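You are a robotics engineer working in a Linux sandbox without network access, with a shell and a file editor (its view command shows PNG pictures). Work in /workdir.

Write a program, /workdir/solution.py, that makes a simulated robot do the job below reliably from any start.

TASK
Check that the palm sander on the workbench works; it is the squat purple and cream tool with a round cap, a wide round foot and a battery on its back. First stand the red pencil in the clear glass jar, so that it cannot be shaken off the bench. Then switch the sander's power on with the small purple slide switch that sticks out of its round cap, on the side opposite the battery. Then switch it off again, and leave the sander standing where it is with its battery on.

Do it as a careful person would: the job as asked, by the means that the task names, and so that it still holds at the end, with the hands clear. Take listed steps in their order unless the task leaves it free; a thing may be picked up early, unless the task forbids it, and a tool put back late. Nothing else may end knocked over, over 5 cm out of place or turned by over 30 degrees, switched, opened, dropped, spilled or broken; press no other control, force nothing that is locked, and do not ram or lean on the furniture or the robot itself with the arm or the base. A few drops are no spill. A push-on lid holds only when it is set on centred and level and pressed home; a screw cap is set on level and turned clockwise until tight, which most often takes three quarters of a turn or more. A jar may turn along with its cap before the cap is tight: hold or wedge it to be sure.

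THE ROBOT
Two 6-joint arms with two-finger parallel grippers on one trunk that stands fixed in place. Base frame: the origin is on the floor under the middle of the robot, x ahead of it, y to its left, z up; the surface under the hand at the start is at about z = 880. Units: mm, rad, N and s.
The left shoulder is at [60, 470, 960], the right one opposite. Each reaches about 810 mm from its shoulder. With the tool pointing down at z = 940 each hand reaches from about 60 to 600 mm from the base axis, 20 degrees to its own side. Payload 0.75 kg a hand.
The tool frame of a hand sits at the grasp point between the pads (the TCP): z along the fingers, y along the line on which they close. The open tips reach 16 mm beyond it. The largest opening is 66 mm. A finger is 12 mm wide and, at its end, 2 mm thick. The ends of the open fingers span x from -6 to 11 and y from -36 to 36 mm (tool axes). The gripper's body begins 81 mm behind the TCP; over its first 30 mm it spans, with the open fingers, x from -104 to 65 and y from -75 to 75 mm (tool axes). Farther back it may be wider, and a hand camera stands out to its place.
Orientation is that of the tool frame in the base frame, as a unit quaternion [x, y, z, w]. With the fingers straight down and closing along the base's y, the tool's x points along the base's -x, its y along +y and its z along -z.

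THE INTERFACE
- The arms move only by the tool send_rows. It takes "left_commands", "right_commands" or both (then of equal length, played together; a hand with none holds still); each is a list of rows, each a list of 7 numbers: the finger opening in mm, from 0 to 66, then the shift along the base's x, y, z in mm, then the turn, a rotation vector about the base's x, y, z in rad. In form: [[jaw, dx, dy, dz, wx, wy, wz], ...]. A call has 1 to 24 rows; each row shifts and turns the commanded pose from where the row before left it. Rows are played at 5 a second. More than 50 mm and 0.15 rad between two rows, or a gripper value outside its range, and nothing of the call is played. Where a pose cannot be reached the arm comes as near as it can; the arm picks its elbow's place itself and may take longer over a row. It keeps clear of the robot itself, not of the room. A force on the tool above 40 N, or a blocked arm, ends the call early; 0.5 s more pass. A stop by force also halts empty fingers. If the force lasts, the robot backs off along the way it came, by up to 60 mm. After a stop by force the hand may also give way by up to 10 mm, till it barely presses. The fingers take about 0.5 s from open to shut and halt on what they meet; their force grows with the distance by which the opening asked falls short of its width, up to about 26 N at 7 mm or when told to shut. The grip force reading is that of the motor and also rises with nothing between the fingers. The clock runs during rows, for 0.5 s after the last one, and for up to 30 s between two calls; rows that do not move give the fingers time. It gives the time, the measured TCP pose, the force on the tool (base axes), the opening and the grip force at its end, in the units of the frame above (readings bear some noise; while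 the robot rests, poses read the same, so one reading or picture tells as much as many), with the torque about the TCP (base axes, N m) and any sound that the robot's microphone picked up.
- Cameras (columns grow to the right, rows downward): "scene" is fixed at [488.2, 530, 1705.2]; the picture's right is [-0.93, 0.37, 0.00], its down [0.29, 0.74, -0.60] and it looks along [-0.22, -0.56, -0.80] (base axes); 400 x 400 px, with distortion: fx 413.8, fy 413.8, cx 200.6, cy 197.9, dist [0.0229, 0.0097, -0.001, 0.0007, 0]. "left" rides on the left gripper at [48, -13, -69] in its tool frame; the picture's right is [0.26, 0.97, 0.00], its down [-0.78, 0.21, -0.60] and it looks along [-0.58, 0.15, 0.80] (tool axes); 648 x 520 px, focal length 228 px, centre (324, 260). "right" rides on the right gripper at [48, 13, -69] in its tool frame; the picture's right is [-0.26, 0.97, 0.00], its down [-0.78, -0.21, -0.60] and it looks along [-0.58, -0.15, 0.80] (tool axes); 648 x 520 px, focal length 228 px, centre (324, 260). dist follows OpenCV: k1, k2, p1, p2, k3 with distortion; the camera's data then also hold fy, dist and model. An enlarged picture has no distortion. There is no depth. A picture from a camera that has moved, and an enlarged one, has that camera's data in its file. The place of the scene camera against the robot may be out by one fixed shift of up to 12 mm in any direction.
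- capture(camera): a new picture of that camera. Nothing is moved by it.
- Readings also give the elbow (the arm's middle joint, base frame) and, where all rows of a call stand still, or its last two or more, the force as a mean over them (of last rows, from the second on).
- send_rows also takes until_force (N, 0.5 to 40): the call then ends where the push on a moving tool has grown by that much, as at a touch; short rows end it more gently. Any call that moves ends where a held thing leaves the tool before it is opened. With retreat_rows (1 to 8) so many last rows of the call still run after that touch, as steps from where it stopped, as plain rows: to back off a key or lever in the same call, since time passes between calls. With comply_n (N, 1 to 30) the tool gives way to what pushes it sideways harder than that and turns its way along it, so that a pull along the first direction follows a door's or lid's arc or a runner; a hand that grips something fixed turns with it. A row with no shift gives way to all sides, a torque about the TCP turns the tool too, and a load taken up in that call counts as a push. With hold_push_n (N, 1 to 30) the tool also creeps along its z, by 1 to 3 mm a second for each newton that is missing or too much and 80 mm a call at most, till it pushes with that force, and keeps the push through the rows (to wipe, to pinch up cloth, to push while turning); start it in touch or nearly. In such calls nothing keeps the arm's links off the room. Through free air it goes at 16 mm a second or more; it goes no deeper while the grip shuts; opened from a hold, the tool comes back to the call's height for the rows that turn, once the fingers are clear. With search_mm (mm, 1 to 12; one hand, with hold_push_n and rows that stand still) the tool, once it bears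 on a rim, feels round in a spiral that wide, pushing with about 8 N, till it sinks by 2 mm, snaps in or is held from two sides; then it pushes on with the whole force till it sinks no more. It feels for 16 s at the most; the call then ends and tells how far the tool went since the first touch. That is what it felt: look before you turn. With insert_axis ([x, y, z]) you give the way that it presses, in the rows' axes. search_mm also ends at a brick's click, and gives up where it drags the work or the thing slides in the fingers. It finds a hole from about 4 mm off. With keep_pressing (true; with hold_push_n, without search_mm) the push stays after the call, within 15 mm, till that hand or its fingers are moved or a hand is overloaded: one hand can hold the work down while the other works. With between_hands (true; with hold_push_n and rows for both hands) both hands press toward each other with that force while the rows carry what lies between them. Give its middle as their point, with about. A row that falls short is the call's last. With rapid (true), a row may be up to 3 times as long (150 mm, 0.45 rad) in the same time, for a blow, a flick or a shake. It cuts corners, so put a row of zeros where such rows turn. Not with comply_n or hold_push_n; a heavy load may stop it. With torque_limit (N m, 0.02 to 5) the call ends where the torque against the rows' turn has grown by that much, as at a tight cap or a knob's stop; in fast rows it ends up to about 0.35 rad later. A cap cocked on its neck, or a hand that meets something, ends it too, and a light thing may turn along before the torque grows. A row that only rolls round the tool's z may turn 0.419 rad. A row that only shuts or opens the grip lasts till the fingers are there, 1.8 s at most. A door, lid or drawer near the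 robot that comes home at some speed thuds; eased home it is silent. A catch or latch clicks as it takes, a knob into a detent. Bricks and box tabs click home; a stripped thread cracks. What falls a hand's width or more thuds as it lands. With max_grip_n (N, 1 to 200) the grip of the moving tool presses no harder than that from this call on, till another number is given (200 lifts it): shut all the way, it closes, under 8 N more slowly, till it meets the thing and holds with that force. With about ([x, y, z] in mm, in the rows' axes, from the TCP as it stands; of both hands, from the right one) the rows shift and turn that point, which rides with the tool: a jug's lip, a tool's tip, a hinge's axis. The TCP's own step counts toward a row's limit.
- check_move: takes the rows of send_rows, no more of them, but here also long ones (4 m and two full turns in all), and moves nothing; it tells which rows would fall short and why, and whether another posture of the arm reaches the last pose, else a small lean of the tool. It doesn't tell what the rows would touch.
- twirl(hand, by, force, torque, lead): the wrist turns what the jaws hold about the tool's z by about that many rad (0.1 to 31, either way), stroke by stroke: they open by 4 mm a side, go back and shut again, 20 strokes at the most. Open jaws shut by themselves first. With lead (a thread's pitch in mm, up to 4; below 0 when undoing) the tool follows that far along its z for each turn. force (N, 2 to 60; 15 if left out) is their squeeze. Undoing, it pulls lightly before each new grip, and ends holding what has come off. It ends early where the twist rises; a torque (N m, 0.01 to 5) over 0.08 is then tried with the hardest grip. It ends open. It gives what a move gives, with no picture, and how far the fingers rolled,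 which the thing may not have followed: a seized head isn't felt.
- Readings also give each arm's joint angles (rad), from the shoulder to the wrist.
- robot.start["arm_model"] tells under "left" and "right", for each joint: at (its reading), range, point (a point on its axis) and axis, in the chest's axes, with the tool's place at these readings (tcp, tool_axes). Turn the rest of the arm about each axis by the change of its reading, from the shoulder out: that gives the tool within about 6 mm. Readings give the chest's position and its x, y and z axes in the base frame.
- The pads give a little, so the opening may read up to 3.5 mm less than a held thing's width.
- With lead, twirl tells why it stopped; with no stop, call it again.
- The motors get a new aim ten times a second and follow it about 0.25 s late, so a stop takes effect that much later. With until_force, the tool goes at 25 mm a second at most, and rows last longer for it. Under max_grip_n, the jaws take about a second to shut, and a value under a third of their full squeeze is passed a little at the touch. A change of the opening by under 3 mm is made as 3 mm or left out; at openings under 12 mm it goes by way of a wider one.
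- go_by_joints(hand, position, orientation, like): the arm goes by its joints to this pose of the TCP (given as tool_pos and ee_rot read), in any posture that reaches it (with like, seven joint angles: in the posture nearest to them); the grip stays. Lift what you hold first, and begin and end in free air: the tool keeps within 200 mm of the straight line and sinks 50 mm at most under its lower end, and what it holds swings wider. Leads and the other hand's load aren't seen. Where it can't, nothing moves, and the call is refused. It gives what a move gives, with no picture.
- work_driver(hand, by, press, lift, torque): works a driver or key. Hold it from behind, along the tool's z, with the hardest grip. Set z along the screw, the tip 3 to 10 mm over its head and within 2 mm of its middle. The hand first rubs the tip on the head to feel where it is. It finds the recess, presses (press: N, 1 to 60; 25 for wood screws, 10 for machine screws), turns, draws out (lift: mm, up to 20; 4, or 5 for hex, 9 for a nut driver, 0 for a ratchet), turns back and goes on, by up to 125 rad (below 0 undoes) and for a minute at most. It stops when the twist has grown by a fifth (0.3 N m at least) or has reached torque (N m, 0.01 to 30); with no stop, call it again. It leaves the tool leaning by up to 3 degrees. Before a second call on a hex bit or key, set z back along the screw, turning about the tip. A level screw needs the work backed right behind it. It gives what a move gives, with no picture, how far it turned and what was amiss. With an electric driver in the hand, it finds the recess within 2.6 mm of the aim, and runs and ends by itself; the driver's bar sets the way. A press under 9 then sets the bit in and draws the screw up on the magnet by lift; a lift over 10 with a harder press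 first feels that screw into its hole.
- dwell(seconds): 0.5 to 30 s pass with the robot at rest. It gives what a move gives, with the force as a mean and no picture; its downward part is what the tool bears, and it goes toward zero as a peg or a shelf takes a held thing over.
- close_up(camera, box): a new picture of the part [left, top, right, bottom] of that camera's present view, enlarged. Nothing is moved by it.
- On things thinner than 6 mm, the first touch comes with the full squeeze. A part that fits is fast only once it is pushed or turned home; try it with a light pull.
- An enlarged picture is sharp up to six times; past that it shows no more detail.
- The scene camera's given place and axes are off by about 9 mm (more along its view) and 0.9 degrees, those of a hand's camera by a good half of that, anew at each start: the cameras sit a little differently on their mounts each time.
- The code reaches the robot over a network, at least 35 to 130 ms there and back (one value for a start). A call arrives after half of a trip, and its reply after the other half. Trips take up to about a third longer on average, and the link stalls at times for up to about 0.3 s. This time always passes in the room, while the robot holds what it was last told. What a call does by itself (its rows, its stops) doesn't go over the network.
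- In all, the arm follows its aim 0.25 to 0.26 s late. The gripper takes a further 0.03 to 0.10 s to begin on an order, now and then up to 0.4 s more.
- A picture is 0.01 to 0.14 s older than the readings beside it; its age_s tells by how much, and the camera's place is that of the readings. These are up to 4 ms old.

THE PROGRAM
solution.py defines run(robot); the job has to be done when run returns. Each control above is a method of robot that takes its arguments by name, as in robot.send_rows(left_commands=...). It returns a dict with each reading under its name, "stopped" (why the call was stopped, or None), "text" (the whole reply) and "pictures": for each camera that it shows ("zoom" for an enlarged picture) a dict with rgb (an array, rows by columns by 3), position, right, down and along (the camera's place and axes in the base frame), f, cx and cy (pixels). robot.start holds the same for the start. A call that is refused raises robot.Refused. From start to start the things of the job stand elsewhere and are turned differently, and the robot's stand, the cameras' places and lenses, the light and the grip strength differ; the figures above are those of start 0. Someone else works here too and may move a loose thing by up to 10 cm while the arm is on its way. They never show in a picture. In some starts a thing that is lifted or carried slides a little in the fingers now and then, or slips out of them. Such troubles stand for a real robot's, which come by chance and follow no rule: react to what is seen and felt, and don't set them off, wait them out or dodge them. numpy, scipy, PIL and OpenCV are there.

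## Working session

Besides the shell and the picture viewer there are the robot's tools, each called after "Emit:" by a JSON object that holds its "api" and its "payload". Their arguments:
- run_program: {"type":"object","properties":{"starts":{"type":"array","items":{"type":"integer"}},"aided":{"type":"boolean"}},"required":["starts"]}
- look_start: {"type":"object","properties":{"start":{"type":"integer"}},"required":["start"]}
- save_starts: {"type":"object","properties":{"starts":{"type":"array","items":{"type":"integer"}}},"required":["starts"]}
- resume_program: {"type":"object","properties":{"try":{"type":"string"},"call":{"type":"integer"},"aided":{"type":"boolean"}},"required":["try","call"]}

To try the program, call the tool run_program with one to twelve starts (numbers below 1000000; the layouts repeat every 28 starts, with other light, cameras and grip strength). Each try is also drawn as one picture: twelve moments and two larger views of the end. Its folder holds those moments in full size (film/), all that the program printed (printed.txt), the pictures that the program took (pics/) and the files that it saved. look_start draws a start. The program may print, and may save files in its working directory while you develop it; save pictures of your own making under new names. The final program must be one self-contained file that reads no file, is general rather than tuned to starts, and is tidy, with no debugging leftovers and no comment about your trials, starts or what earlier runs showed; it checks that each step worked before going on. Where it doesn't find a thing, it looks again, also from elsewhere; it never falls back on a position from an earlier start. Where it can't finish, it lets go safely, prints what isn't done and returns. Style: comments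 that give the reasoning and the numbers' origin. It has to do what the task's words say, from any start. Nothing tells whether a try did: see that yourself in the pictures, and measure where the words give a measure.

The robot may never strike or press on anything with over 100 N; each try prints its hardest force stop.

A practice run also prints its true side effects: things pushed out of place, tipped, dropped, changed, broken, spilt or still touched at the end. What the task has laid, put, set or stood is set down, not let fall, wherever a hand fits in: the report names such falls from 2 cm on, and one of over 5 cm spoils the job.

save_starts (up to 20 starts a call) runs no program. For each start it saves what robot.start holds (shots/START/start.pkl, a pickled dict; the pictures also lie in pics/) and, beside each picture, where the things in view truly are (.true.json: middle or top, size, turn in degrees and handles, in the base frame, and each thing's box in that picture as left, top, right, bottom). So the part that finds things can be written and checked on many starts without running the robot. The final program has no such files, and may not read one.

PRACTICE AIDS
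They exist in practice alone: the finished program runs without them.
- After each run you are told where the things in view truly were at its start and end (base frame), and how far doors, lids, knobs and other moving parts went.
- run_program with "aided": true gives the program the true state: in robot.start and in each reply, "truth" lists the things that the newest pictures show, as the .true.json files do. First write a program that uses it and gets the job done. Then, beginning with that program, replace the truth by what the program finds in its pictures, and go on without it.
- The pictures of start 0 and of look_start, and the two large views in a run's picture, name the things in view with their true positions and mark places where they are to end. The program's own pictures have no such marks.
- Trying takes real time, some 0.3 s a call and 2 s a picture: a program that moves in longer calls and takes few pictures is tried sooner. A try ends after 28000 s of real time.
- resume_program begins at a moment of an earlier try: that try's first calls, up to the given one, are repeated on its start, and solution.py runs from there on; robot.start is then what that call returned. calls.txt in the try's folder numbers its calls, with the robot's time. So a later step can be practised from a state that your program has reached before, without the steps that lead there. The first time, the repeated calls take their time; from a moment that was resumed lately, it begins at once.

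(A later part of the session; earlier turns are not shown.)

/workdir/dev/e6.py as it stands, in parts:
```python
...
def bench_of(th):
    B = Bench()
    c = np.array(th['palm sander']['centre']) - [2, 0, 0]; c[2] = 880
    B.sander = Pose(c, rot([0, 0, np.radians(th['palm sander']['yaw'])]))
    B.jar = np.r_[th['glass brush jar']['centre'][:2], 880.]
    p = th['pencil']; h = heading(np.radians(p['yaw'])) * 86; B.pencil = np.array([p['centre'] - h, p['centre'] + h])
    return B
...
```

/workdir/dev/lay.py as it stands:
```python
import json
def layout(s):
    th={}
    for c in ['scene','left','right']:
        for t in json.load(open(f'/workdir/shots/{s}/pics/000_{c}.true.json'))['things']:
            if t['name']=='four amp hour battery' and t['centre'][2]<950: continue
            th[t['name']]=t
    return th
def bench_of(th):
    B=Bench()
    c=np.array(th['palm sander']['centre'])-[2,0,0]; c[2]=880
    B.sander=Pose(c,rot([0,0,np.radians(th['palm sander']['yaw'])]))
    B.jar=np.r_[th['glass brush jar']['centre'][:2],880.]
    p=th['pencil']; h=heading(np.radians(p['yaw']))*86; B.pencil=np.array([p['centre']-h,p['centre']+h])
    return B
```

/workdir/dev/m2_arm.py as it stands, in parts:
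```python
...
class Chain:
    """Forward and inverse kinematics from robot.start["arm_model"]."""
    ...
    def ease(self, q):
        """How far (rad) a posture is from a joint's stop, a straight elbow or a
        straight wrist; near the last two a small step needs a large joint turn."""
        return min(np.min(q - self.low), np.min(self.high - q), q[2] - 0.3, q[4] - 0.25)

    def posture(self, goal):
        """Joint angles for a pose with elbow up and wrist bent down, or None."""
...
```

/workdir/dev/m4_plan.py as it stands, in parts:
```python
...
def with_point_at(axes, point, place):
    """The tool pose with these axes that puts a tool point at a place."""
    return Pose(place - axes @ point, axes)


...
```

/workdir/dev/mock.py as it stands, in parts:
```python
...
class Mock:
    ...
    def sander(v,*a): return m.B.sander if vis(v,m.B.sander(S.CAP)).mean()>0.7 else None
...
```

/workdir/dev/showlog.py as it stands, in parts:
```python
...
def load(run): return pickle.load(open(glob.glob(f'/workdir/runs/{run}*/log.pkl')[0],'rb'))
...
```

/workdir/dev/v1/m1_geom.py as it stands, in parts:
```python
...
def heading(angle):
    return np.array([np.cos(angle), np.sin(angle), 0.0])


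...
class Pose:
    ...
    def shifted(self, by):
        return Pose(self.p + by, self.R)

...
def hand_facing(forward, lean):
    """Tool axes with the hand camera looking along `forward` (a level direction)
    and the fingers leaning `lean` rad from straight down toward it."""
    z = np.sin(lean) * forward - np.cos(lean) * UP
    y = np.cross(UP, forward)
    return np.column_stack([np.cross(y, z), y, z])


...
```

Emit:
{"api": "run_program", "payload": {"starts": [111,112,113,117,119,121,131,135,123], "aided": true}}

```text
start 111: the program ran to its end; ended at 207 s after 160 calls; force stops 0; side effects: none; picture: runs/015_start111/film.png
truly, at the start (base frame, mm): pencil middle [317.0, 42.0, 884.0], turned 66.0 degrees; glass brush jar middle [483.0, 173.0, 934.0], turned 26.0 degrees; sander switch middle [446.0, -125.0, 1002.0], slid to 0.0 (shut 0.0, open 9.0); palm sander middle [452.0, -80.0, 951.0], turned -90.0 degrees; four amp hour battery middle [450.0, -5.0, 972.0], turned -90.0 degrees; medium sanding disc middle [450.0, -80.0, 881.0], turned -90.0 degrees; purple driver bit middle [605.0, -184.0, 909.0], turned to -0.0 degrees (shut 0.0, open 360.0)
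truly, at the end (base frame, mm): pencil middle [494.0, 190.0, 968.0], turned 50.0 degrees; glass brush jar middle [483.0, 173.0, 934.0], turned 26.0 degrees; sander switch middle [447.0, -125.0, 1002.0], slid to 0.0 (shut 0.0, open 9.0); sanding block middle [610.0, -507.0, 895.0], turned -6.0 degrees
truly, parts that move: sander switch slides from 0 (shut) to 9 (open) mm: 0 at the start, 0 to 9 on the way, 0 at the end; purple driver bit turns from 0 (shut) to 360 (open) degrees: -0 at the start, -0 to -0 on the way, -0 at the end; third cleat screw slides from 0 (shut) to 8 (open) mm: 8 at the start, 8 to 8 on the way, 8 at the end; second cleat screw slides from 0 (shut) to 8 (open) mm: 8 at the start, 8 to 8 on the way, 8 at the end; fourth cleat screw slides from 0 (shut) to 8 (open) mm: 8 at the start, 8 to 8 on the way, 8 at the end; left workbench drawer slides from 0 (shut) to 380 (open) mm: 0 at the start, 0 to 0 on the way, 0 at the end; middle workbench drawer slides from 0 (shut) to 380 (open) mm: 0 at the start, 0 to 0 on the way, 0 at the end; purple driver trigger slides from 0 (shut) to 8 (open) mm: -0 at the start, -0 to -0 on the way, -0 at the end
['TROUBLE the pencil is no longer where it lay']

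start 112: the program ran to its end; ended at 188 s after 142 calls; force stops 0; side effects: none; picture: runs/015_start112/film.png
truly, at the start (base frame, mm): pencil middle [408.0, 110.0, 884.0], turned -176.0 degrees; glass brush jar middle [456.0, 293.0, 934.0], turned 124.0 degrees; four amp hour battery middle [450.0, 45.0, 972.0], turned -90.0 degrees; palm sander middle [452.0, -30.0, 951.0], turned -90.0 degrees; medium sanding disc middle [450.0, -30.0, 881.0], turned -90.0 degrees; sanding block middle [610.0, -457.0, 895.0], turned -6.0 degrees; fourth cleat screw middle [592.0, 132.0, 909.0], slid to 8.0 (shut 0.0, open 8.0); third cleat screw middle [592.0, 184.0, 909.0], slid to 8.0 (shut 0.0, open 8.0); steel parts dish middle [625.0, -585.0, 901.0], turned -90.0 degrees; second cleat screw middle [592.0, 236.0, 909.0], slid to 8.0 (shut 0.0, open 8.0); pine cleat middle [592.0, 210.0, 894.0], turned -90.0 degrees
truly, at the end (base frame, mm): pencil middle [457.0, 313.0, 968.0], turned 81.0 degrees; glass brush jar middle [456.0, 293.0, 934.0], turned 124.0 degrees; sander switch middle [448.0, -75.0, 1002.0], slid to 0.0 (shut 0.0, open 9.0); first cleat screw middle [592.0, 288.0, 909.0], slid to 8.0 (shut 0.0, open 8.0); sanding block middle [610.0, -457.0, 895.0], turned -6.0 degrees
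truly, parts that move: fourth cleat screw slides from 0 (shut) to 8 (open) mm: 8 at the start, 8 to 8 on the way, 8 at the end; third cleat screw slides from 0 (shut) to 8 (open) mm: 8 at the start, 8 to 8 on the way, 8 at the end; second cleat screw slides from 0 (shut) to 8 (open) mm: 8 at the start, 8 to 8 on the way, 8 at the end; sander switch slides from 0 (shut) to 9 (open) mm: 0 at the start, 0 to 9 on the way, 0 at the end; left workbench drawer slides from 0 (shut) to 380 (open) mm: 0 at the start, 0 to 0 on the way, 0 at the end; middle workbench drawer slides from 0 (shut) to 380 (open) mm: 0 at the start, 0 to 0 on the way, 0 at the end; purple driver bit turns from 0 (shut) to 360 (open) degrees: -0 at the start, -0 to -0 on the way, -0 at the end; purple driver trigger slides from 0 (shut) to 8 (open) mm: -0 at the start, -0 to -0 on the way, -0 at the end
[]

start 113: the program ran to its end; ended at 184 s after 145 calls; force stops 0; side effects: none; picture: runs/015_start113/film.png
truly, at the start (base frame, mm): pencil middle [344.0, 84.0, 884.0], turned -70.0 degrees; glass brush jar middle [447.0, 262.0, 934.0], turned -76.0 degrees; sander switch middle [445.0, -125.0, 1002.0], slid to 0.0 (shut 0.0, open 9.0); four amp hour battery middle [450.0, -5.0, 972.0], turned -90.0 degrees; palm sander middle [452.0, -80.0, 951.0], turned -90.0 degrees; medium sanding disc middle [450.0, -80.0, 881.0], turned -90.0 degrees; pine cleat middle [592.0, 160.0, 894.0], turned -90.0 degrees; purple driver bit middle [605.0, -184.0, 909.0], turned to -0.0 degrees (shut 0.0, open 360.0)
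truly, at the end (base frame, mm): pencil middle [459.0, 279.0, 968.0], turned -128.0 degrees; glass brush jar middle [447.0, 262.0, 934.0], turned -76.0 degrees; sander switch middle [448.0, -126.0, 1002.0], slid to 0.0 (shut 0.0, open 9.0); sanding block middle [610.0, -507.0, 895.0], turned -6.0 degrees
truly, parts that move: sander switch slides from 0 (shut) to 9 (open) mm: 0 at the start, 0 to 9 on the way, 0 at the end; purple driver bit turns from 0 (shut) to 360 (open) degrees: -0 at the start, -0 to -0 on the way, -0 at the end; fourth cleat screw slides from 0 (shut) to 8 (open) mm: 8 at the start, 8 to 8 on the way, 8 at the end; left workbench drawer slides from 0 (shut) to 380 (open) mm: 0 at the start, 0 to 0 on the way, 0 at the end; middle workbench drawer slides from 0 (shut) to 380 (open) mm: 0 at the start, 0 to 0 on the way, 0 at the end; purple driver trigger slides from 0 (shut) to 8 (open) mm: -0 at the start, -0 to -0 on the way, -0 at the end; purple driver direction switch slides from -4 (shut) to 4 (open) mm: -4 at the start, -4 to -4 on the way, -4 at the end; first cleat screw slides from 0 (shut) to 8 (open) mm: 8 at the start, 8 to 8 on the way, 8 at the end
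[]

start 117: the program ran to its end; ended at 180 s after 147 calls; force stops 0; side effects: none; picture: runs/015_start117/film.png
truly, at the start (base frame, mm): pencil middle [389.0, 329.0, 884.0], turned -34.0 degrees; glass brush jar middle [442.0, 133.0, 934.0], turned -110.0 degrees; sander switch middle [446.0, -75.0, 1002.0], slid to 0.0 (shut 0.0, open 9.0); four amp hour battery middle [450.0, 45.0, 972.0], turned -90.0 degrees; palm sander middle [452.0, -30.0, 951.0], turned -90.0 degrees; medium sanding disc middle [450.0, -30.0, 881.0], turned -90.0 degrees; sanding block middle [610.0, -457.0, 895.0], turned -6.0 degrees; steel parts dish middle [625.0, -585.0, 901.0], turned -90.0 degrees; pine cleat middle [592.0, 210.0, 894.0], turned -90.0 degrees
truly, at the end (base frame, mm): pencil middle [456.0, 147.0, 968.0], turned 34.0 degrees; glass brush jar middle [442.0, 133.0, 934.0], turned -110.0 degrees; sander switch middle [445.0, -76.0, 1002.0], slid to 0.0 (shut 0.0, open 9.0); first cleat screw middle [592.0, 288.0, 909.0], slid to 8.0 (shut 0.0, open 8.0); sanding block middle [610.0, -457.0, 895.0], turned -6.0 degrees
truly, parts that move: sander switch slides from 0 (shut) to 9 (open) mm: 0 at the start, 0 to 9 on the way, 0 at the end; fourth cleat screw slides from 0 (shut) to 8 (open) mm: 8 at the start, 8 to 8 on the way, 8 at the end; left workbench drawer slides from 0 (shut) to 380 (open) mm: 0 at the start, 0 to 0 on the way, 0 at the end; middle workbench drawer slides from 0 (shut) to 380 (open) mm: 0 at the start, 0 to 0 on the way, 0 at the end; first cleat screw slides from 0 (shut) to 8 (open) mm: 8 at the start, 8 to 8 on the way, 8 at the end; second cleat screw slides from 0 (shut) to 8 (open) mm: 8 at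 the start, 8 to 8 on the way, 8 at the end; third cleat screw slides from 0 (shut) to 8 (open) mm: 8 at the start, 8 to 8 on the way, 8 at the end; purple driver trigger slides from 0 (shut) to 8 (open) mm: -0 at the start, -0 to -0 on the way, -0 at the end
[]

start 119: the program ran to its end; ended at 308 s after 243 calls; force stops 0; side effects: none; picture: runs/015_start119/film.png
truly, at the start (base frame, mm): pencil middle [256.0, 88.0, 884.0], turned 84.0 degrees; glass brush jar middle [440.0, 288.0, 934.0], turned -105.0 degrees; sander switch middle [396.0, -75.0, 1002.0], slid to 0.0 (shut 0.0, open 9.0); four amp hour battery middle [400.0, 45.0, 972.0], turned -90.0 degrees; palm sander middle [402.0, -30.0, 951.0], turned -90.0 degrees; medium sanding disc middle [400.0, -30.0, 881.0], turned -90.0 degrees; purple driver bit middle [555.0, -134.0, 909.0], turned to -0.0 degrees (shut 0.0, open 360.0); pine cleat middle [542.0, 210.0, 894.0], turned -90.0 degrees; purple driver trigger middle [611.0, -86.0, 911.0], slid to -0.0 (shut 0.0, open 8.0)
truly, at the end (base frame, mm): pencil middle [445.0, 267.0, 969.0], turned -86.0 degrees; glass brush jar middle [440.0, 288.0, 934.0], turned -105.0 degrees; sander switch middle [397.0, -76.0, 1002.0], slid to 0.1 (shut 0.0, open 9.0); first cleat screw middle [542.0, 288.0, 909.0], slid to 8.0 (shut 0.0, open 8.0); sanding block middle [560.0, -457.0, 895.0], turned -6.0 degrees; second cleat screw middle [542.0, 236.0, 909.0], slid to 8.0 (shut 0.0, open 8.0); coarse sanding disc middle [580.0, 415.0, 881.0], turned -95.0 degrees; pencilled plywood panel middle [580.0, -300.0, 889.0], turned -92.0 degrees; pine cleat middle [542.0, 210.0, 894.0], turned -90.0 degrees; steel parts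 dish middle [575.0, -585.0, 901.0], turned -90.0 degrees; third cleat screw middle [542.0, 184.0, 909.0], slid to 8.0 (shut 0.0, open 8.0); four amp hour battery middle [400.0, 44.0, 972.0], turned -89.0 degrees
truly, parts that move: sander switch slides from 0 (shut) to 9 (open) mm: 0 at the start, 0 to 9 on the way, 0.1 at the end; purple driver bit turns from 0 (shut) to 360 (open) degrees: -0 at the start, -0 to -0 on the way, -0 at the end; purple driver trigger slides from 0 (shut) to 8 (open) mm: -0 at the start, -0 to -0 on the way, -0 at the end; third cleat screw slides from 0 (shut) to 8 (open) mm: 8 at the start, 8 to 8 on the way, 8 at the end; fourth cleat screw slides from 0 (shut) to 8 (open) mm: 8 at the start, 8 to 8 on the way, 8 at the end; second cleat screw slides from 0 (shut) to 8 (open) mm: 8 at the start, 8 to 8 on the way, 8 at the end; left workbench drawer slides from 0 (shut) to 380 (open) mm: 0 at the start, 0 to 0 on the way, 0 at the end; middle workbench drawer slides from 0 (shut) to 380 (open) mm: 0 at the start, 0 to 0 on the way, 0 at the end
['TROUBLE the pencil is no longer where it lay', 'STOPPED 84.50 [ 264.8   74.4 1069.3] stopped in row 6 (left hand): the', 'TROUBLE the left hand was stopped on its way']

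start 121: the program ran to its end; ended at 168 s after 140 calls; force stops 0; side effects: none; picture: runs/015_start121/film.png
truly, at the start (base frame, mm): pencil middle [287.0, 145.0, 884.0], turned -144.0 degrees; glass brush jar middle [413.0, 158.0, 934.0], turned 9.0 degrees; sander switch middle [395.0, -125.0, 1002.0], slid to 0.0 (shut 0.0, open 9.0); four amp hour battery middle [400.0, -5.0, 972.0], turned -90.0 degrees; palm sander middle [402.0, -80.0, 951.0], turned -90.0 degrees; medium sanding disc middle [400.0, -80.0, 881.0], turned -90.0 degrees; pine cleat middle [542.0, 160.0, 894.0], turned -90.0 degrees; purple driver bit middle [555.0, -184.0, 909.0], turned to -0.0 degrees (shut 0.0, open 360.0); purple driver trigger middle [611.0, -136.0, 911.0], slid to -0.0 (shut 0.0, open 8.0); four amp hour battery middle [629.0, -12.0, 917.0], turned -90.0 degrees
truly, at the end (base frame, mm): pencil middle [424.0, 143.0, 967.0], turned -48.0 degrees; glass brush jar middle [413.0, 158.0, 934.0], turned 9.0 degrees; sander switch middle [393.0, -126.0, 1002.0], slid to 0.0 (shut 0.0, open 9.0); sanding block middle [560.0, -507.0, 895.0], turned -6.0 degrees; pencilled plywood panel middle [580.0, -350.0, 889.0], turned -92.0 degrees; coarse sanding disc middle [580.0, 365.0, 881.0], turned -95.0 degrees; palm sander middle [400.0, -81.0, 951.0], turned -91.0 degrees; second cleat screw middle [542.0, 186.0, 909.0], slid to 8.0 (shut 0.0, open 8.0)
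truly, parts that move: sander switch slides from 0 (shut) to 9 (open) mm: 0 at the start, 0 to 9 on the way, 0 at the end; purple driver bit turns from 0 (shut) to 360 (open) degrees: -0 at the start, -0 to -0 on the way, -0 at the end; purple driver trigger slides from 0 (shut) to 8 (open) mm: -0 at the start, -0 to -0 on the way, -0 at the end; third cleat screw slides from 0 (shut) to 8 (open) mm: 8 at the start, 8 to 8 on the way, 8 at the end; second cleat screw slides from 0 (shut) to 8 (open) mm: 8 at the start, 8 to 8 on the way, 8 at the end; fourth cleat screw slides from 0 (shut) to 8 (open) mm: 8 at the start, 8 to 8 on the way, 8 at the end; first cleat screw slides from 0 (shut) to 8 (open) mm: 8 at the start, 8 to 8 on the way, 8 at the end; left workbench drawer slides from 0 (shut) to 380 (open) mm: 0 at the start, 0 to 0 on the way, 0 at the end
[]

start 131: the program ran to its end; ended at 193 s after 152 calls; force stops 0; side effects: none; picture: runs/015_start131/film.png
truly, at the start (base frame, mm): pencil middle [442.0, 199.0, 884.0], turned 36.0 degrees; glass brush jar middle [481.0, 363.0, 934.0], turned -25.0 degrees; four amp hour battery middle [450.0, 145.0, 972.0], turned -90.0 degrees; palm sander middle [452.0, 70.0, 951.0], turned -90.0 degrees; medium sanding disc middle [450.0, 70.0, 881.0], turned -90.0 degrees; steel parts dish middle [625.0, -485.0, 901.0], turned -90.0 degrees; sanding block middle [610.0, -357.0, 895.0], turned -6.0 degrees; pine cleat middle [592.0, 310.0, 894.0], turned -90.0 degrees
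truly, at the end (base frame, mm): pencil middle [485.0, 354.0, 960.0], turned 104.0 degrees; glass brush jar middle [481.0, 363.0, 934.0], turned -25.0 degrees; sander switch middle [449.0, 24.0, 1002.0], slid to 0.0 (shut 0.0, open 9.0); four amp hour battery middle [450.0, 144.0, 972.0], turned -88.0 degrees; first cleat screw middle [592.0, 388.0, 909.0], slid to 8.0 (shut 0.0, open 8.0); second cleat screw middle [592.0, 336.0, 909.0], slid to 8.0 (shut 0.0, open 8.0); third cleat screw middle [592.0, 284.0, 909.0], slid to 8.0 (shut 0.0, open 8.0); pine cleat middle [592.0, 310.0, 894.0], turned -90.0 degrees; sanding block middle [610.0, -357.0, 895.0], turned -6.0 degrees; steel parts dish middle [625.0, -485.0, 901.0], turned -90.0 degrees
truly, parts that move: sander switch slides from 0 (shut) to 9 (open) mm: 0 at the start, 0 to 9 on the way, 0 at the end; fourth cleat screw slides from 0 (shut) to 8 (open) mm: 8 at the start, 8 to 8 on the way, 8 at the end; left workbench drawer slides from 0 (shut) to 380 (open) mm: 0 at the start, 0 to 0 on the way, 0 at the end; purple driver bit turns from 0 (shut) to 360 (open) degrees: -0 at the start, -0 to -0 on the way, -0 at the end; purple driver trigger slides from 0 (shut) to 8 (open) mm: -0 at the start, -0 to -0 on the way, -0 at the end; middle workbench drawer slides from 0 (shut) to 380 (open) mm: 0 at the start, 0 to 0 on the way, 0 at the end; second cleat screw slides from 0 (shut) to 8 (open) mm: 8 at the start, 8 to 8 on the way, 8 at the end; first cleat screw slides from 0 (shut) to 8 (open) mm: 8 at the start, 8 to 8 on the way, 8 at the end
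[]

start 135: the program ran to its end; ended at 200 s after 152 calls; force stops 0; side effects: none; picture: runs/015_start135/film.png
truly, at the start (base frame, mm): pencil middle [391.0, 72.0, 884.0], turned -121.0 degrees; glass brush jar middle [388.0, 242.0, 934.0], turned -106.0 degrees; sander switch middle [396.0, -125.0, 1002.0], slid to 0.0 (shut 0.0, open 9.0); four amp hour battery middle [400.0, -5.0, 972.0], turned -90.0 degrees; palm sander middle [402.0, -80.0, 951.0], turned -90.0 degrees; medium sanding disc middle [400.0, -80.0, 881.0], turned -90.0 degrees; purple driver bit middle [555.0, -184.0, 909.0], turned to -0.0 degrees (shut 0.0, open 360.0); pine cleat middle [542.0, 160.0, 894.0], turned -90.0 degrees; purple driver trigger middle [611.0, -136.0, 911.0], slid to -0.0 (shut 0.0, open 8.0); impact driver middle [636.0, -126.0, 915.0], turned -90.0 degrees; pencilled plywood panel middle [580.0, -350.0, 889.0], turned -92.0 degrees; four amp hour battery middle [629.0, -12.0, 917.0], turned -90.0 degrees
truly, at the end (base frame, mm): pencil middle [397.0, 260.0, 968.0], turned -119.0 degrees; glass brush jar middle [388.0, 242.0, 934.0], turned -106.0 degrees; sander switch middle [397.0, -126.0, 1002.0], slid to 0.0 (shut 0.0, open 9.0); sanding block middle [560.0, -507.0, 895.0], turned -6.0 degrees; pencilled plywood panel middle [580.0, -350.0, 889.0], turned -92.0 degrees; coarse sanding disc middle [580.0, 365.0, 881.0], turned -95.0 degrees; palm sander middle [403.0, -81.0, 951.0], turned -89.0 degrees; second cleat screw middle [542.0, 186.0, 909.0], slid to 8.0 (shut 0.0, open 8.0)
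truly, parts that move: sander switch slides from 0 (shut) to 9 (open) mm: 0 at the start, 0 to 9 on the way, 0 at the end; purple driver bit turns from 0 (shut) to 360 (open) degrees: -0 at the start, -0 to -0 on the way, -0 at the end; purple driver trigger slides from 0 (shut) to 8 (open) mm: -0 at the start, -0 to -0 on the way, -0 at the end; second cleat screw slides from 0 (shut) to 8 (open) mm: 8 at the start, 8 to 8 on the way, 8 at the end; third cleat screw slides from 0 (shut) to 8 (open) mm: 8 at the start, 8 to 8 on the way, 8 at the end; first cleat screw slides from 0 (shut) to 8 (open) mm: 8 at the start, 8 to 8 on the way, 8 at the end; fourth cleat screw slides from 0 (shut) to 8 (open) mm: 8 at the start, 8 to 8 on the way, 8 at the end; left workbench drawer slides from 0 (shut) to 380 (open) mm: 0 at the start, 0 to 0 on the way, 0 at the end
[]

start 123: the program ran to its end; ended at 318 s after 247 calls; force stops 0; side effects: none; picture: runs/015_start123/film.png
truly, at the start (base frame, mm): pencil middle [437.0, 103.0, 884.0], turned 99.0 degrees; glass brush jar middle [513.0, 271.0, 934.0], turned -40.0 degrees; sander switch middle [545.0, -75.0, 1002.0], slid to 0.0 (shut 0.0, open 9.0); four amp hour battery middle [550.0, 45.0, 972.0], turned -90.0 degrees; palm sander middle [552.0, -30.0, 951.0], turned -90.0 degrees; medium sanding disc middle [550.0, -30.0, 881.0], turned -90.0 degrees
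truly, at the end (base frame, mm): pencil middle [477.0, 185.0, 968.0], turned 21.0 degrees; glass brush jar middle [497.0, 191.0, 934.0], turned -35.0 degrees; sander switch middle [552.0, -76.0, 1002.0], slid to 0.0 (shut 0.0, open 9.0)
truly, parts that move: sander switch slides from 0 (shut) to 9 (open) mm: 0 at the start, 0 to 9 on the way, 0 at the end; left workbench drawer slides from 0 (shut) to 380 (open) mm: 0 at the start, 0 to 0 on the way, 0 at the end; middle workbench drawer slides from 0 (shut) to 380 (open) mm: 0 at the start, 0 to 0 on the way, 0 at the end; purple driver bit turns from 0 (shut) to 360 (open) degrees: -0 at the start, -0 to -0 on the way, -0 at the end; purple driver trigger slides from 0 (shut) to 8 (open) mm: -0 at the start, -0 to -0 on the way, -0 at the end; fourth cleat screw slides from 0 (shut) to 8 (open) mm: 8 at the start, 8 to 8 on the way, 8 at the end; third cleat screw slides from 0 (shut) to 8 (open) mm: 8 at the start, 8 to 8 on the way, 8 at the end; second cleat screw slides from 0 (shut) to 8 (open) mm: 8 at the start, 8 to 8 on the way, 8 at the end
['TROUBLE the pencil is not in the fingers', 'TROUBLE the pencil cannot be brought to the jar as it is held', 'TROUBLE the right hand cannot reach where it has to go']
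```

```bash
cd /workdir/runs; grep -v settle 015_start119/notes.txt | cut -c1-200 | sed -n 1,200p | grep -n -B14 -A22 STOPPED | cut -c1-210; grep -n "stopped" 015_start119/calls.txt | head
```

```text
24-pick 135 11.46 0 [0. 0. 0.]
25-travel left [ 252.7   78.2 1045.2] rise 0 1
26-  look 9 hover left t 63.80 [ 252.7   77.9 1045. ] open 29.90
27-   pencil [16.5 -3.7  0.  16.9 -3.8  0. ] {'pencil': (136, array([ True,  True]))}
28-  look 10 hover left t 66.50 [268.8  74.8 966.6] open 29.90
29-   pencil [-5.7  2.4  0.  -3.6  2.1  0. ] {'pencil': (131, array([False,  True]))}
30-  look 11 hover left t 69.90 [265.2  76.8 915.9] open 29.90
31-   pencil [-4.4  0.6  0.  -3.   0.4  0. ] {'pencil': (106, array([False,  True]))}
32-pressed [-0.4 -0.6  0.4]
33-  look 12 hover left t 73.00 [261.8  76.5 895.6] open 29.20
34-   pencil [-1.5  0.4  0.  -1.   0.3  0. ] {'pencil': (97, array([False,  True]))}
35-   aside 0.87
36-travel right [ 280.  -423.1 1180. ] rise 0 1
37-travel left [ 435.2  292.5 1173.3] rise 150 1
38:STOPPED 84.50 [ 264.8   74.4 1069.3] stopped in row 6 (left hand): the held thing left the tool; the comman
39-TROUBLE the left hand was stopped on its way
40-travel left [ 280.   422.9 1180. ] rise 0 1
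41-travel right [ 386.3    4.  1227.8] rise 0 1
42-  look 13 watch right t 97.20 [ 385.1    5.5 1230.1] open 66.00
43-   jar True elev 33.99 dist 441.07 {'rings': [0.69, 0.62, 0.43, 0.39], 'jar': [(0.89, 10, 5)]}
44-   moved [4.3 6.7 0. ] [5.3 1.4 0. ]
45-travel right [ 478.4  -26.7 1203.4] rise 0 1
46-  look 14 watch right t 100.70 [ 475.4  -26.9 1204.9] open 66.00
47-   jar True elev 30.47 dist 436.57 {'rings': [0.73, 0.52, 0.46, 0.42], 'jar': [(0.8, 1, 6)]}
48-   moved [5.9 2.2 0. ] [5.6 0.5 0. ]
49-travel right [ 435.2   21.4 1157.4] rise 0 1
50-  look 15 watch right t 105.70 [ 435.2   22.2 1158.4] open 66.00
51-   jar True elev 25.27 dist 380.70 {'rings': [0.55, 0.48, 0.47, 0.42], 'jar': [(0.68, 13, 5)]}
52-   moved [-10.1   8.1   0. ] [4.3 2.  0. ]
53-travel right [ 435.2   75.6 1131.8] rise 0 1
54-  look 16 watch right t 109.00 [ 435.3   75.6 1129.8] open 66.00
55-   jar True elev 24.79 dist 320.35 {'rings': [0.51, 0.51, 0.44, 0.42], 'jar': [(0.68, 15, 5)]}
56-   moved [-5.2  9.3  0. ] [4.4 2.1 0. ]
57-travel right [ 377.7  -45.  1261.2] rise 0 1
58-  look 17 watch right t 112.00 [ 377.3  -42.9 1258.2] open 66.00
59-   jar True elev 33.58 dist 497.38 {'rings': [0.68, 0.63, 0.42, 0.4], 'jar': [(0.87, 12, 5)]}
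60-   moved [1.8 6.4 0. ] [5.2 1.3 0. ]
```

```bash
cd /workdir/runs && grep -v -E 'settle|^  look' 015_start123/notes.txt | cut -c1-220 | head -90
```

```text
travel right [ 279.9 -423.  1180. ] rise 0 1
travel left [ 292.7  160.  1207.3] rise 0 1
survey [564.6 -19.8 880. ] None [444.5 112.9 884. ] {'guess': [0.77, 0.36], 'share': 0.71, 'rings': [0.37, 0.32], 'jar': [(0.22, 53, 1), (0.48, 7, 2)], 'pencil': (132, array([ True,  True]))}
travel left [ 332.7  300.  1207.3] rise 0 1
survey [564.6 -19.8 880. ] [516.9 280.  880. ] [444.5 112.9 884. ] {'guess': [0.67, 0.35], 'share': 0.76, 'rings': [0.84, 0.37, 0.26], 'jar': [(0.9, 5, 0)]}
travel left [ 469.7  460.  1022.8] rise 0 1
  fingers (1.0, array([-2.8,  4.7,  1.7]), array([ 0.5, -0.3,  0. ]))
pick 125 11.46 0 [0. 0. 0.]
travel left [ 435.3  156.2 1045.2] rise 0 1
   pencil [-15.1   7.7   0.   -9.1   8.8   0. ] {'fingers': (1.0, array([-2.8,  4.7,  1.7]), array([ 0.5, -0.3,  0. ])), 'pencil': (134, array([ True,  True]))}
   pencil [ 2.1 -4.6  0.   3.2 -4.4  0. ] {'pencil': (131, array([False,  True]))}
   pencil [ 1.7 -2.3  0.   1.9 -2.3  0. ] {'pencil': (112, array([False,  True]))}
pressed [ 0.3 -0.2 21.1]
   pencil [ 0.1  0.3  0.  -0.   0.3  0. ] {'pencil': (115, array([False,  True]))}
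   aside 0.59
TROUBLE the pencil is not in the fingers
travel right [ 279.9 -423.  1180. ] rise 0 1
travel left [ 292.7  160.  1207.3] rise 90 1
survey [567.2 -15.7 880. ] [504.5 203.8 880. ] [447.3 117.7 884. ] {'guess': [0.71, 0.37], 'share': 0.72, 'rings': [0.6, 0.36], 'jar': [(0.82, 4, 1)], 'pencil': (133, array([ True,  True]))}
pick 97 11.46 0.50 [0. 0. 0.]
travel left [ 445.4  100.6 1043.8] rise 0 1
   pencil [ -8.9   7.1   0.  -11.7   6.6   0. ] {'pencil': (138, array([ True, False]))}
   pencil [ 7.  -0.8  0.   1.6 -1.8  0. ] {'pencil': (97, array([ True, False]))}
   pencil [ 4.1 -4.7  0.   2.2 -5.   0. ] {'pencil': (139, array([False,  True]))}
pressed [ 1.2 -2.4  9.8]
   pencil [ 1.6 -0.7  0.  -0.1 -1.   0. ] {'pencil': (132, array([False,  True]))}
   aside -5.14
travel right [ 279.9 -423.  1180. ] rise 0 1
TROUBLE the pencil cannot be brought to the jar as it is held
travel right [ 279.9 -423.  1180. ] rise 0 1
travel left [ 525.7  361.5 1015.2] rise 150 1
travel right [ 279.9 -423.  1180. ] rise 0 1
travel left [ 292.7  160.  1207.3] rise 90 1
survey [564.5 -13.9 880. ] [502.9 204.3 880. ] [543.8 357.8 884. ] {'guess': [0.72, 0.36], 'share': 0.69, 'rings': [0.65, 0.37, 0.21], 'jar': [(0.81, 3, 1)], 'pencil': (85, array([False,  True]))}
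pick 135 11.46 0 [0. 0. 0.]
travel left [ 503.1  393.9 1045.2] rise 0 1
   pencil [-11.9 -14.7   0.   -5.7  -8.1   0. ] {'pencil': (133, array([ True,  True]))}
   pencil [ 4.6 -2.8  0.   5.6 -1.8  0. ] {'pencil': (120, array([False,  True]))}
   pencil [ 2.3 -1.3  0.   2.3 -1.3  0. ] {'pencil': (102, array([False,  True]))}
pressed [0.1 1.5 0.3]
   pencil [ 1.2 -0.2  0.   1.  -0.4  0. ] {'pencil': (93, array([False,  True]))}
   aside 0.60
travel right [ 279.9 -423.  1180. ] rise 0 1
travel left [ 502.9  215.5 1173.3] rise 150 1
travel right [ 454.   -73.  1227.8] rise 0 1
   jar True elev 33.89 dist 440.06 {'rings': [0.83, 0.65, 0.52, 0.42], 'jar': [(0.9, 4, 2)]}
   moved [ -0.9 -11.2   0. ] [ 1.1 -1.3  0. ]
travel right [ 304.6  139.3 1143.2] rise 0 1
   jar True elev 29.30 dist 325.69 {'rings': [0.64, 0.62, 0.39], 'jar': [(0.76, 7, 1)]}
   moved [ -6.8 -12.8   0. ] [-0.3 -0.8  0. ]
   fit len 137.09 slant 13.19 swerve 1.63 error [ 8.8 11.  -2.2] miss [0.6 0.3] end [ 12.6   5.8 149.7] [True, True] mid [  9.9   9.1 235.6]
stage 0 [ 12.6   5.8 149.7] [ 0. -0. -1.]
   jar True elev 29.38 dist 325.49 {'rings': [0.63, 0.62, 0.39], 'jar': [(0.77, 7, 1)]}
   moved [ -7.  -12.8   0. ] [-0.3 -0.8  0. ]
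travel right [ 454.   -73.  1227.8] rise 0 1
   jar True elev 33.69 dist 440.95 {'rings': [0.8, 0.64, 0.5, 0.41], 'jar': [(0.9, 5, 2)]}
   moved [ -0.8 -11.3   0. ] [ 1.1 -1.2  0. ]
   fit len 137.33 slant 14.13 swerve 1.30 error [ 9.3 15.5 -2.5] miss [0.6 0.6] end [ 2.4  2.5 85.6] [True, True] mid [ -0.6   3.5 171.5]
stage 1 [ 2.4  2.5 85.6] [ 0. -0. -1.]
   jar True elev 33.73 dist 441.39 {'rings': [0.8, 0.63, 0.49, 0.39], 'jar': [(0.89, 5, 2)]}
   moved [ -0.7 -11.5   0. ] [ 1.  -1.3  0. ]
travel right [ 304.6  139.3 1143.2] rise 0 1
   jar True elev 29.97 dist 326.13 {'rings': [0.65, 0.64, 0.44, 0.4], 'jar': [(0.78, 8, 1)]}
   moved [ -6.7 -13.2   0. ] [-0.3 -0.9  0. ]
   fit len 139.18 slant 13.61 swerve 1.28 error [ 8.8 16.7 -4.3] miss [1.4 1.3] end [-1.5  1.3  5.7] [True, True] mid [-3.3  0.6 91.7]
stage 2 [-1.5  1.3  5.7] [ 0.  0. -1.]
travel left [ 280.1  423.  1180. ] rise 40 1
   jar True elev 30.06 dist 325.85 {'rings': [0.65, 0.61, 0.42, 0.39], 'jar': [(0.78, 6, 1)]}
   moved [ -6.9 -12.5   0. ] [-0.3 -0.8  0. ]
travel right [ 454.   -73.  1227.8] rise 0 1
   jar True elev 33.55 dist 439.55 {'rings': [0.71, 0.54, 0.51, 0.42], 'jar': [(0.83, 4, 2)]}
   moved [ -1.1 -11.6   0. ] [ 1.1 -1.3  0. ]
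   fit len 91.01 slant 12.06 swerve 3.94 error [-19.3  -4.7  -8. ] miss [0.8 0.6] end [-0.3  1.6 -3.8] [True, True] mid [-18.2  -4.3  80.1]
travel right [ 469.5 -220.  1022.8] rise 0 1
  fingers (1.0, array([-0.9,  0.5,  7.8]), array([-0.2,  0.3, -0.7]))
travel right [ 512.8 -150.9 1161.6] rise 0 1
   sander (array([549. , -33.4, 877.3]), array([ -1.2,   0.4, -94.6])) {'fingers': (1.0, array([-0.9,  0.5,  7.8]), array([-0.2,  0.3, -0.7])), 'guess': [0.82, 0.44], 'share': 0.76}
travel right [ 547.7 -116.7 1075.4] rise 0 1
   sander (array([546.7, -32.9, 876.6]), array([ -1.7,   0.3, -92.1]), 'tip', array([ 79.9,  -0.9, 182. ])) {'share': 0.8}
lamp False {'glow': 0.0}
   sander (array([546.6, -32.5, 876.6]), array([ -1.9,   0. , -92.5]), 'tip', array([ 56.5,  -3.1, 138.1])) {'share': 0.85}
   sander (array([547. , -32.2, 876.8]), array([ -1.9,  -0. , -92.3]), 'tip', array([ 51.6,  -5.5, 115.9])) {'share': 0.85}
   sander (array([546.7, -32.2, 876.7]), array([ -1.9,  -0. , -92.3]), 'tip', array([ 48.4,  -3.2, 115.1])) {'share': 0.86}
pinch 15.00 [ 0.1  1.2 -1.2]
   slide [-0.1  0.  -0.1] [] [0.4]
   slide [-0.1  0.  -0.1] [] [0.4]
   slide [-1.1 -1.5 -0.6] [] [0.4]
   slide [-1.  -4.1 -0.2] [] [0.4]
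   slide [-0.  -8.4 -0.6] [] [0.5]
   slide [ -0.2 -10.7  -0.6] [] [1.0]
```

```bash
cd /workdir/runs && grep -v -E '^  look' 015_start123/notes.txt | cut -c1-200 | tail -75; grep -h -E 'pressed|^pinch' 015_*/notes.txt | paste - - - -
```

```text
      settle right [-0.3 -0.1 -4.5] 0.40
      settle right [2.  1.5 5.6] 0.79
      settle right [-0.5 -0.2 -7. ] 0.68
   sander (array([547. , -32.2, 876.8]), array([ -1.9,  -0. , -92.3]), 'tip', array([ 51.6,  -5.5, 115.9])) {'share': 0.85}
      settle right [-0.1  0.1  4.4] 0.44
      settle right [-0.8 -0.8 -4.2] 0.71
      settle right [1.5 1.1 0. ] 0.41
      settle right [-0.9 -0.2 -5. ] 0.66
      settle right [ 0.9 -0.2 -1.3] 0.28
   sander (array([546.7, -32.2, 876.7]), array([ -1.9,  -0. , -92.3]), 'tip', array([ 48.4,  -3.2, 115.1])) {'share': 0.86}
pinch 15.00 [ 0.1  1.2 -1.2]
   slide [-0.1  0.  -0.1] [] [0.4]
   slide [-0.1  0.  -0.1] [] [0.4]
   slide [-1.1 -1.5 -0.6] [] [0.4]
   slide [-1.  -4.1 -0.2] [] [0.4]
   slide [-0.  -8.4 -0.6] [] [0.5]
   slide [ -0.2 -10.7  -0.6] [] [1.0]
   slide [ -0.4 -15.   -0.4] [] [6.2]
      settle right [  0.3  -0.9 -23.2] 0.53
      settle right [-4.8 -1.2  2.7] 0.59
      settle right [-0.3 -1.   2.1] 0.39
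      settle right [ -1.2  -1.5 -14.7] 1.40
      settle right [-1.5 -1.8 -6.4] 0.78
      settle right [-2.5 -2.4 -4.4] 0.58
      settle right [-1.6 -1.5 -3.5] 0.19
      settle right [-3.3 -2.2 -2.1] 0.23
   sander (array([553. , -34.4, 876.2]), array([ -1.7,   0.2, -87. ]), 'tip', array([ 76.5, -21.1, 179.6])) {'share': 0.81}
lamp True {'glow': 50.33183913099807}
   sander (array([552.9, -34.4, 876.1]), array([ -1.7,   0.2, -87. ]), 'tip', array([ 76.5, -21. , 179.7])) {'share': 0.8}
lamp True {'glow': 52.84608986151251}
TROUBLE the right hand cannot reach where it has to go
travel right [ 491.1 -165.1 1157.7] rise 0 1
      settle right [13.3  7.8 35.3] 5.47
      settle right [5.5 3.7 6.1] 0.40
      settle right [2.1 1.5 2. ] 0.37
   sander (array([555.5, -34.5, 876.8]), array([ -1.1,   0.5, -87.2])) {'guess': [0.65, 0.36], 'share': 0.83}
travel right [ 565.5 -121.3 1073.3] rise 0 1
      settle right [-8.8  0.5 -0.8] 4.60
      settle right [0.3 0.7 2.8] 0.82
   sander (array([547.6, -34.7, 875.3]), array([ -2.9,   0.4, -86.8]), 'tip', array([ 79.3,   6.3, 188.6])) {'share': 0.74}
lamp True {'glow': 34.61917215508238}
      settle right [ 2.3  2.6 -2.4] 0.72
      settle right [  1.9   0.7 -10. ] 0.92
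      settle right [-1.3 -0.7 -1.1] 0.53
      settle right [-0.3 -0.8 -0.4] 0.26
   sander (array([548.8, -32.5, 875.5]), array([ -2.6,   0.4, -89. ]), 'tip', array([ 56.3,   5.3, 139.1])) {'share': 0.8}
      settle right [2.7 1.4 1.7] 0.58
      settle right [ 0.1  0.4 -0.2] 0.29
   sander (array([548.7, -32.1, 875.7]), array([ -2.6,   0.4, -89.3]), 'tip', array([ 49.4,   5. , 124.3])) {'share': 0.8}
      settle right [1.  0.2 1.9] 0.42
      settle right [-1.2 -0.1 -0.6] 0.44
      settle right [1.1 1.2 4.9] 0.45
      settle right [-0.7 -0.8 -2.5] 0.22
      settle right [0.2 0.7 2.4] 0.28
   sander (array([548.9, -31.8, 876. ]), array([ -2.6,   0.4, -89.7]), 'tip', array([ 46.6,   4.9, 119.9])) {'share': 0.8}
pinch 15.00 [-0.4  0.3  2.3]
   slide [-0.  -0.6  0.2] [] [9.0]
   slide [0.3 0.1 0.1] [] [8.7]
   slide [ 0.4  2.4 -0.1] [] [6.5]
   slide [ 0.6  6.3 -0. ] [] [2.3]
   slide [ 0.9  8.9 -0.2] ['heard: click'] [-0.0]
      settle right [-2.9 -2.7 -8. ] 1.16
      settle right [-1.2 -0.3  1.2] 0.75
      settle right [ -0.8  -2.8 -14.6] 1.53
      settle right [-2.1  0.5 -8.1] 0.84
      settle right [-0.9 -1.9  4.1] 0.62
      settle right [-1.   1.2  4.2] 0.41
      settle right [-0.1 -1.3  4. ] 0.40
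   sander (array([546.2, -34.4, 875.4]), array([ -2.7,   0.4, -88.2]), 'tip', array([ 76.4,   5.1, 187.1])) {'share': 0.73}
lamp False {'glow': 0.0}
travel left [ 280.1  423.  1180. ] rise 0 1
      settle left [-0.6 -0.6 -2.2] 0.38
travel right [ 279.9 -423.  1180. ] rise 0 1
      settle right [ 4.6 -5.2 16.5] 11.63
      settle right [ 3.  -1.1  2. ] 0.11
pressed [1.8 0.2 2.6]	pinch 15.40 [ 0.5 -0.7 -0.7]	pinch 15.40 [-0.4  0.  -0.2]	pressed [1.7 0.7 1.4]
pinch 15.40 [ 0.2 -0.5  0.4]	pinch 15.40 [-0.   0.9 -0.4]	pressed [0.7 0.7 1. ]	pinch 15.40 [ 0.7 -0.3  0.1]
pinch 15.40 [-0.   0.  -0.2]	pressed [1.3 1.1 2.1]	pinch 15.10 [-0.4  0.4 -1.4]	pinch 15.10 [ 0.6 -0.8 -0.5]
pressed [-0.4 -0.6  0.4]	pressed [ 0.9 -0.5  0.7]	pinch 15.10 [-0.2 -0.9 -0.6]	pinch 15.10 [ 0.2 -0.4  0.6]
pressed [0.7 1.  1.8]	pinch 15.10 [-0.4 -0.6 -2.2]	pinch 15.10 [0.6 0.1 0.8]	pressed [ 0.3 -0.2 21.1]
pressed [ 1.2 -2.4  9.8]	pressed [0.1 1.5 0.3]	pinch 15.00 [ 0.1  1.2 -1.2]	pinch 15.00 [-0.4  0.3  2.3]
pressed [ 0.1 -0.9  1.6]	pinch 15.40 [-1.   0.1 -0.2]	pinch 15.20 [-0.1 -0.3  0.5]	pressed [ 1.   0.3 -0.1]
pinch 15.20 [0.4 0.6 0. ]	pinch 15.20 [-0.4  0.5 -0. ]		
```

```bash
cd /workdir/dev && python3 - <<'E'
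from mock import *
np.set_printoptions(precision=2,suppress=True,linewidth=200)
L=pickle.load(open('/workdir/runs/015_start123/log.pkl','rb'))
C=S.Chain(pickle.load(open('/workdir/shots/11/start.pkl','rb')),'right'); print(C.low,C.high)
for i,e in enumerate(L):
    if e['tag'].startswith('sander'):
        r=e['reply']; q=np.array(r['right_joint angles'])[C.used]; print(i,e['tag'],q,'ease %.2f'%C.ease(q),np.array(r['right_tool_pos']),'lean',np.degrees(np.arccos(-Rotation.from_quat(r['right_ee_rot']).as_matrix()[2,2])).round())
for l in (11,19,21,16,0):
  B=bench_of(layout(l)); C=S.Chain(pickle.load(open(f'/workdir/shots/{l}/start.pkl','rb')),'right')
  for lean in np.radians([20,30,40,50,60,70]):
    corner=np.array([44.5,0,np.interp(lean,[0.35,0.9],[115,122])]); pinch=S.with_point_at(S.hand_facing(heading(np.pi),lean),[-2,0,16],corner)
    qs=[C.posture(B.sander@pinch.shifted(by)) for by in (S.STAND_OFF,[0,0,0])]
    print(l,round(np.degrees(lean)),qs)
E
```

```text
[-3.05 -1.82  0.03 -3.05 -1.83 -3.05] [3.05 1.22 3.11 3.05 2.2  3.05]
33 sander far [ 0.48  0.48  0.65  0.39  1.53 -0.65] ease 0.35 [ 512.9 -151.2 1162.3] lean 35.0
34 sander [ 0.44  0.69  0.64  0.59  1.45 -1.01] ease 0.34 [ 546.4 -117.8 1074. ] lean 40.0
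35 sander [ 0.48  0.74  0.68  0.6   1.39 -1.05] ease 0.38 [ 543.9  -93.8 1030.2] lean 39.0
36 sander [ 0.49  0.74  0.75  0.59  1.33 -1.07] ease 0.45 [ 542.   -88.6 1008.3] lean 38.0
37 sander [ 0.49  0.75  0.74  0.6   1.32 -1.08] ease 0.44 [ 544.   -85.7 1007.2] lean 39.0
38 sander [ 0.45  0.71  0.59  0.59  1.51 -1.01] ease 0.29 [ 539.7 -116.3 1071.9] lean 39.0
39 sander [ 0.45  0.71  0.59  0.59  1.51 -1.01] ease 0.29 [ 539.7 -116.3 1071.9] lean 39.0
40 sander far [ 0.49  0.32  0.92  0.35  1.41 -0.61] ease 0.62 [ 493.2 -163.6 1159.7] lean 35.0
41 sander [ 0.33  0.74  0.71  1.01  1.4  -1.34] ease 0.41 [ 565.8 -120.6 1076.1] lean 60.0
42 sander [ 0.38  0.78  0.79  1.    1.32 -1.36] ease 0.44 [ 561.   -97.3 1026.6] lean 58.0
43 sander [ 0.39  0.75  0.9   1.02  1.23 -1.41] ease 0.47 [ 559.2  -90.6 1011.8] lean 59.0
44 sander [ 0.4   0.75  0.92  1.02  1.21 -1.42] ease 0.47 [ 558.6  -87.6 1007.6] lean 59.0
45 sander [ 0.35  0.69  0.8   0.98  1.34 -1.29] ease 0.50 [ 560.5 -117.8 1075. ] lean 59.0
11 20 [None, None]
11 30 [None, None]
11 40 [None, array([ 0.48,  0.79,  0.67,  0.62,  1.36, -1.12])]
11 50 [array([ 0.39,  0.67,  0.76,  0.81,  1.38, -1.2 ]), array([ 0.44,  0.71,  0.89,  0.83,  1.22, -1.3 ])]
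11 60 [array([ 0.35,  0.61,  0.95,  1.02,  1.27, -1.39]), array([ 0.4 ,  0.68,  1.04,  1.06,  1.15, -1.51])]
11 70 [array([ 0.32,  0.6 ,  1.09,  1.24,  1.23, -1.58]), array([ 0.37,  0.69,  1.15,  1.3 ,  1.14, -1.71])]
19 20 [None, None]
19 30 [array([ 0.74,  0.75,  0.44,  0.38,  1.58, -0.76]), array([ 0.78,  0.78,  0.62,  0.37,  1.37, -0.8 ])]
19 40 [array([ 0.7 ,  0.57,  0.84,  0.54,  1.28, -0.91]), array([ 0.74,  0.64,  0.93,  0.56,  1.12, -0.96])]
19 50 [array([ 0.65,  0.48,  1.07,  0.75,  1.1 , -1.1 ]), array([ 0.7 ,  0.57,  1.13,  0.8 ,  0.96, -1.19])]
19 60 [array([ 0.62,  0.44,  1.25,  1.01,  0.98, -1.34]), array([ 0.67,  0.55,  1.29,  1.1 ,  0.87, -1.47])]
19 70 [array([ 0.59,  0.43,  1.38,  1.31,  0.94, -1.61]), array([ 0.64,  0.55,  1.39,  1.42,  0.86, -1.78])]
21 20 [None, None]
21 30 [array([ 0.74,  0.76,  0.43,  0.38,  1.58, -0.76]), array([ 0.78,  0.78,  0.62,  0.37,  1.37, -0.8 ])]
21 40 [array([ 0.7 ,  0.57,  0.84,  0.54,  1.28, -0.91]), array([ 0.74,  0.64,  0.93,  0.56,  1.12, -0.96])]
21 50 [array([ 0.65,  0.48,  1.07,  0.75,  1.1 , -1.1 ]), array([ 0.7 ,  0.57,  1.13,  0.8 ,  0.96, -1.19])]
21 60 [array([ 0.62,  0.44,  1.25,  1.01,  0.98, -1.34]), array([ 0.67,  0.55,  1.28,  1.1 ,  0.87, -1.47])]
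21 70 [array([ 0.59,  0.43,  1.38,  1.31,  0.94, -1.61]), array([ 0.64,  0.55,  1.39,  1.42,  0.86, -1.78])]
16 20 [array([ 0.5 ,  0.57,  0.73,  0.31,  1.67, -1.02]), array([ 0.55,  0.59,  0.91,  0.3 ,  1.46, -1.03])]
16 30 [array([ 0.44,  0.47,  0.94,  0.47,  1.5 , -1.11]), array([ 0.49,  0.51,  1.09,  0.47,  1.3 , -1.15])]
16 40 [array([ 0.38,  0.41,  1.11,  0.65,  1.37, -1.24]), array([ 0.44,  0.46,  1.23,  0.68,  1.19, -1.31])]
16 50 [array([ 0.33,  0.37,  1.25,  0.85,  1.29, -1.39]), array([ 0.39,  0.44,  1.35,  0.9 ,  1.13, -1.5 ])]
16 60 [array([ 0.28,  0.36,  1.37,  1.07,  1.25, -1.57]), array([ 0.34,  0.45,  1.45,  1.13,  1.12, -1.71])]
16 70 [array([ 0.25,  0.37,  1.47,  1.28,  1.25, -1.75]), array([ 0.31,  0.47,  1.53,  1.36,  1.15, -1.9 ])]
0 20 [array([ 0.64,  0.49,  0.87,  0.28,  1.58, -0.9 ]), array([ 0.69,  0.54,  1.  ,  0.27,  1.38, -0.91])]
0 30 [array([ 0.58,  0.39,  1.08,  0.44,  1.39, -1.01]), array([ 0.63,  0.45,  1.19,  0.45,  1.21, -1.04])]
0 40 [array([ 0.52,  0.32,  1.25,  0.63,  1.25, -1.15]), array([ 0.58,  0.39,  1.35,  0.66,  1.07, -1.22])]
0 50 [array([ 0.47,  0.28,  1.39,  0.84,  1.15, -1.33]), array([ 0.53,  0.37,  1.47,  0.91,  0.99, -1.44])]
0 60 [array([ 0.43,  0.26,  1.52,  1.08,  1.1 , -1.54]), array([ 0.49,  0.37,  1.58,  1.18,  0.97, -1.69])]
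0 70 [array([ 0.39,  0.27,  1.62,  1.33,  1.1 , -1.76]), array([ 0.46,  0.39,  1.67,  1.44,  1.02, -1.94])]
```

```bash
cd /workdir/runs && python3 - <<'E'
import glob,re,numpy as np
for f in sorted(glob.glob('01[0-5]_*/notes.txt')):
    prev=None; ctx=''
    for l in open(f):
        if 'settle' in l:
            v=[float(x) for x in re.findall(r'-?\d+\.\d*',l)]; d=np.linalg.norm(v[:3])
            if prev is not None and d>8 and d>0.6*prev and prev>8: print(f[:13],ctx[:50].strip(),'%.0f -> %.0f'%(prev,d))
            prev=d
        else: prev=None; ctx=l
E
```

```text
011_start109/ travel left [ 292.7  160.  1207.3] rise 40 12 -> 8
013_start115/ travel right [ 397.9  -21.7 1186.2] rise 0 10 -> 13
013_start119/ travel right [ 435.9   71.6 1131.8] rise 0 17 -> 16
013_start119/ travel right [ 227.   193.7 1118.2] rise 0 14 -> 10
013_start119/ travel right [ 436.    18.6 1157.4] rise 0 11 -> 12
015_start113/ travel right [ 408.6   25.8 1194.4] rise 0 1 12 -> 9
015_start119/ travel right [ 387.2    3.6 1227.8] rise 0 1 9 -> 10
015_start123/ travel right [ 454.   -73.  1227.8] rise 0 1 12 -> 10
```

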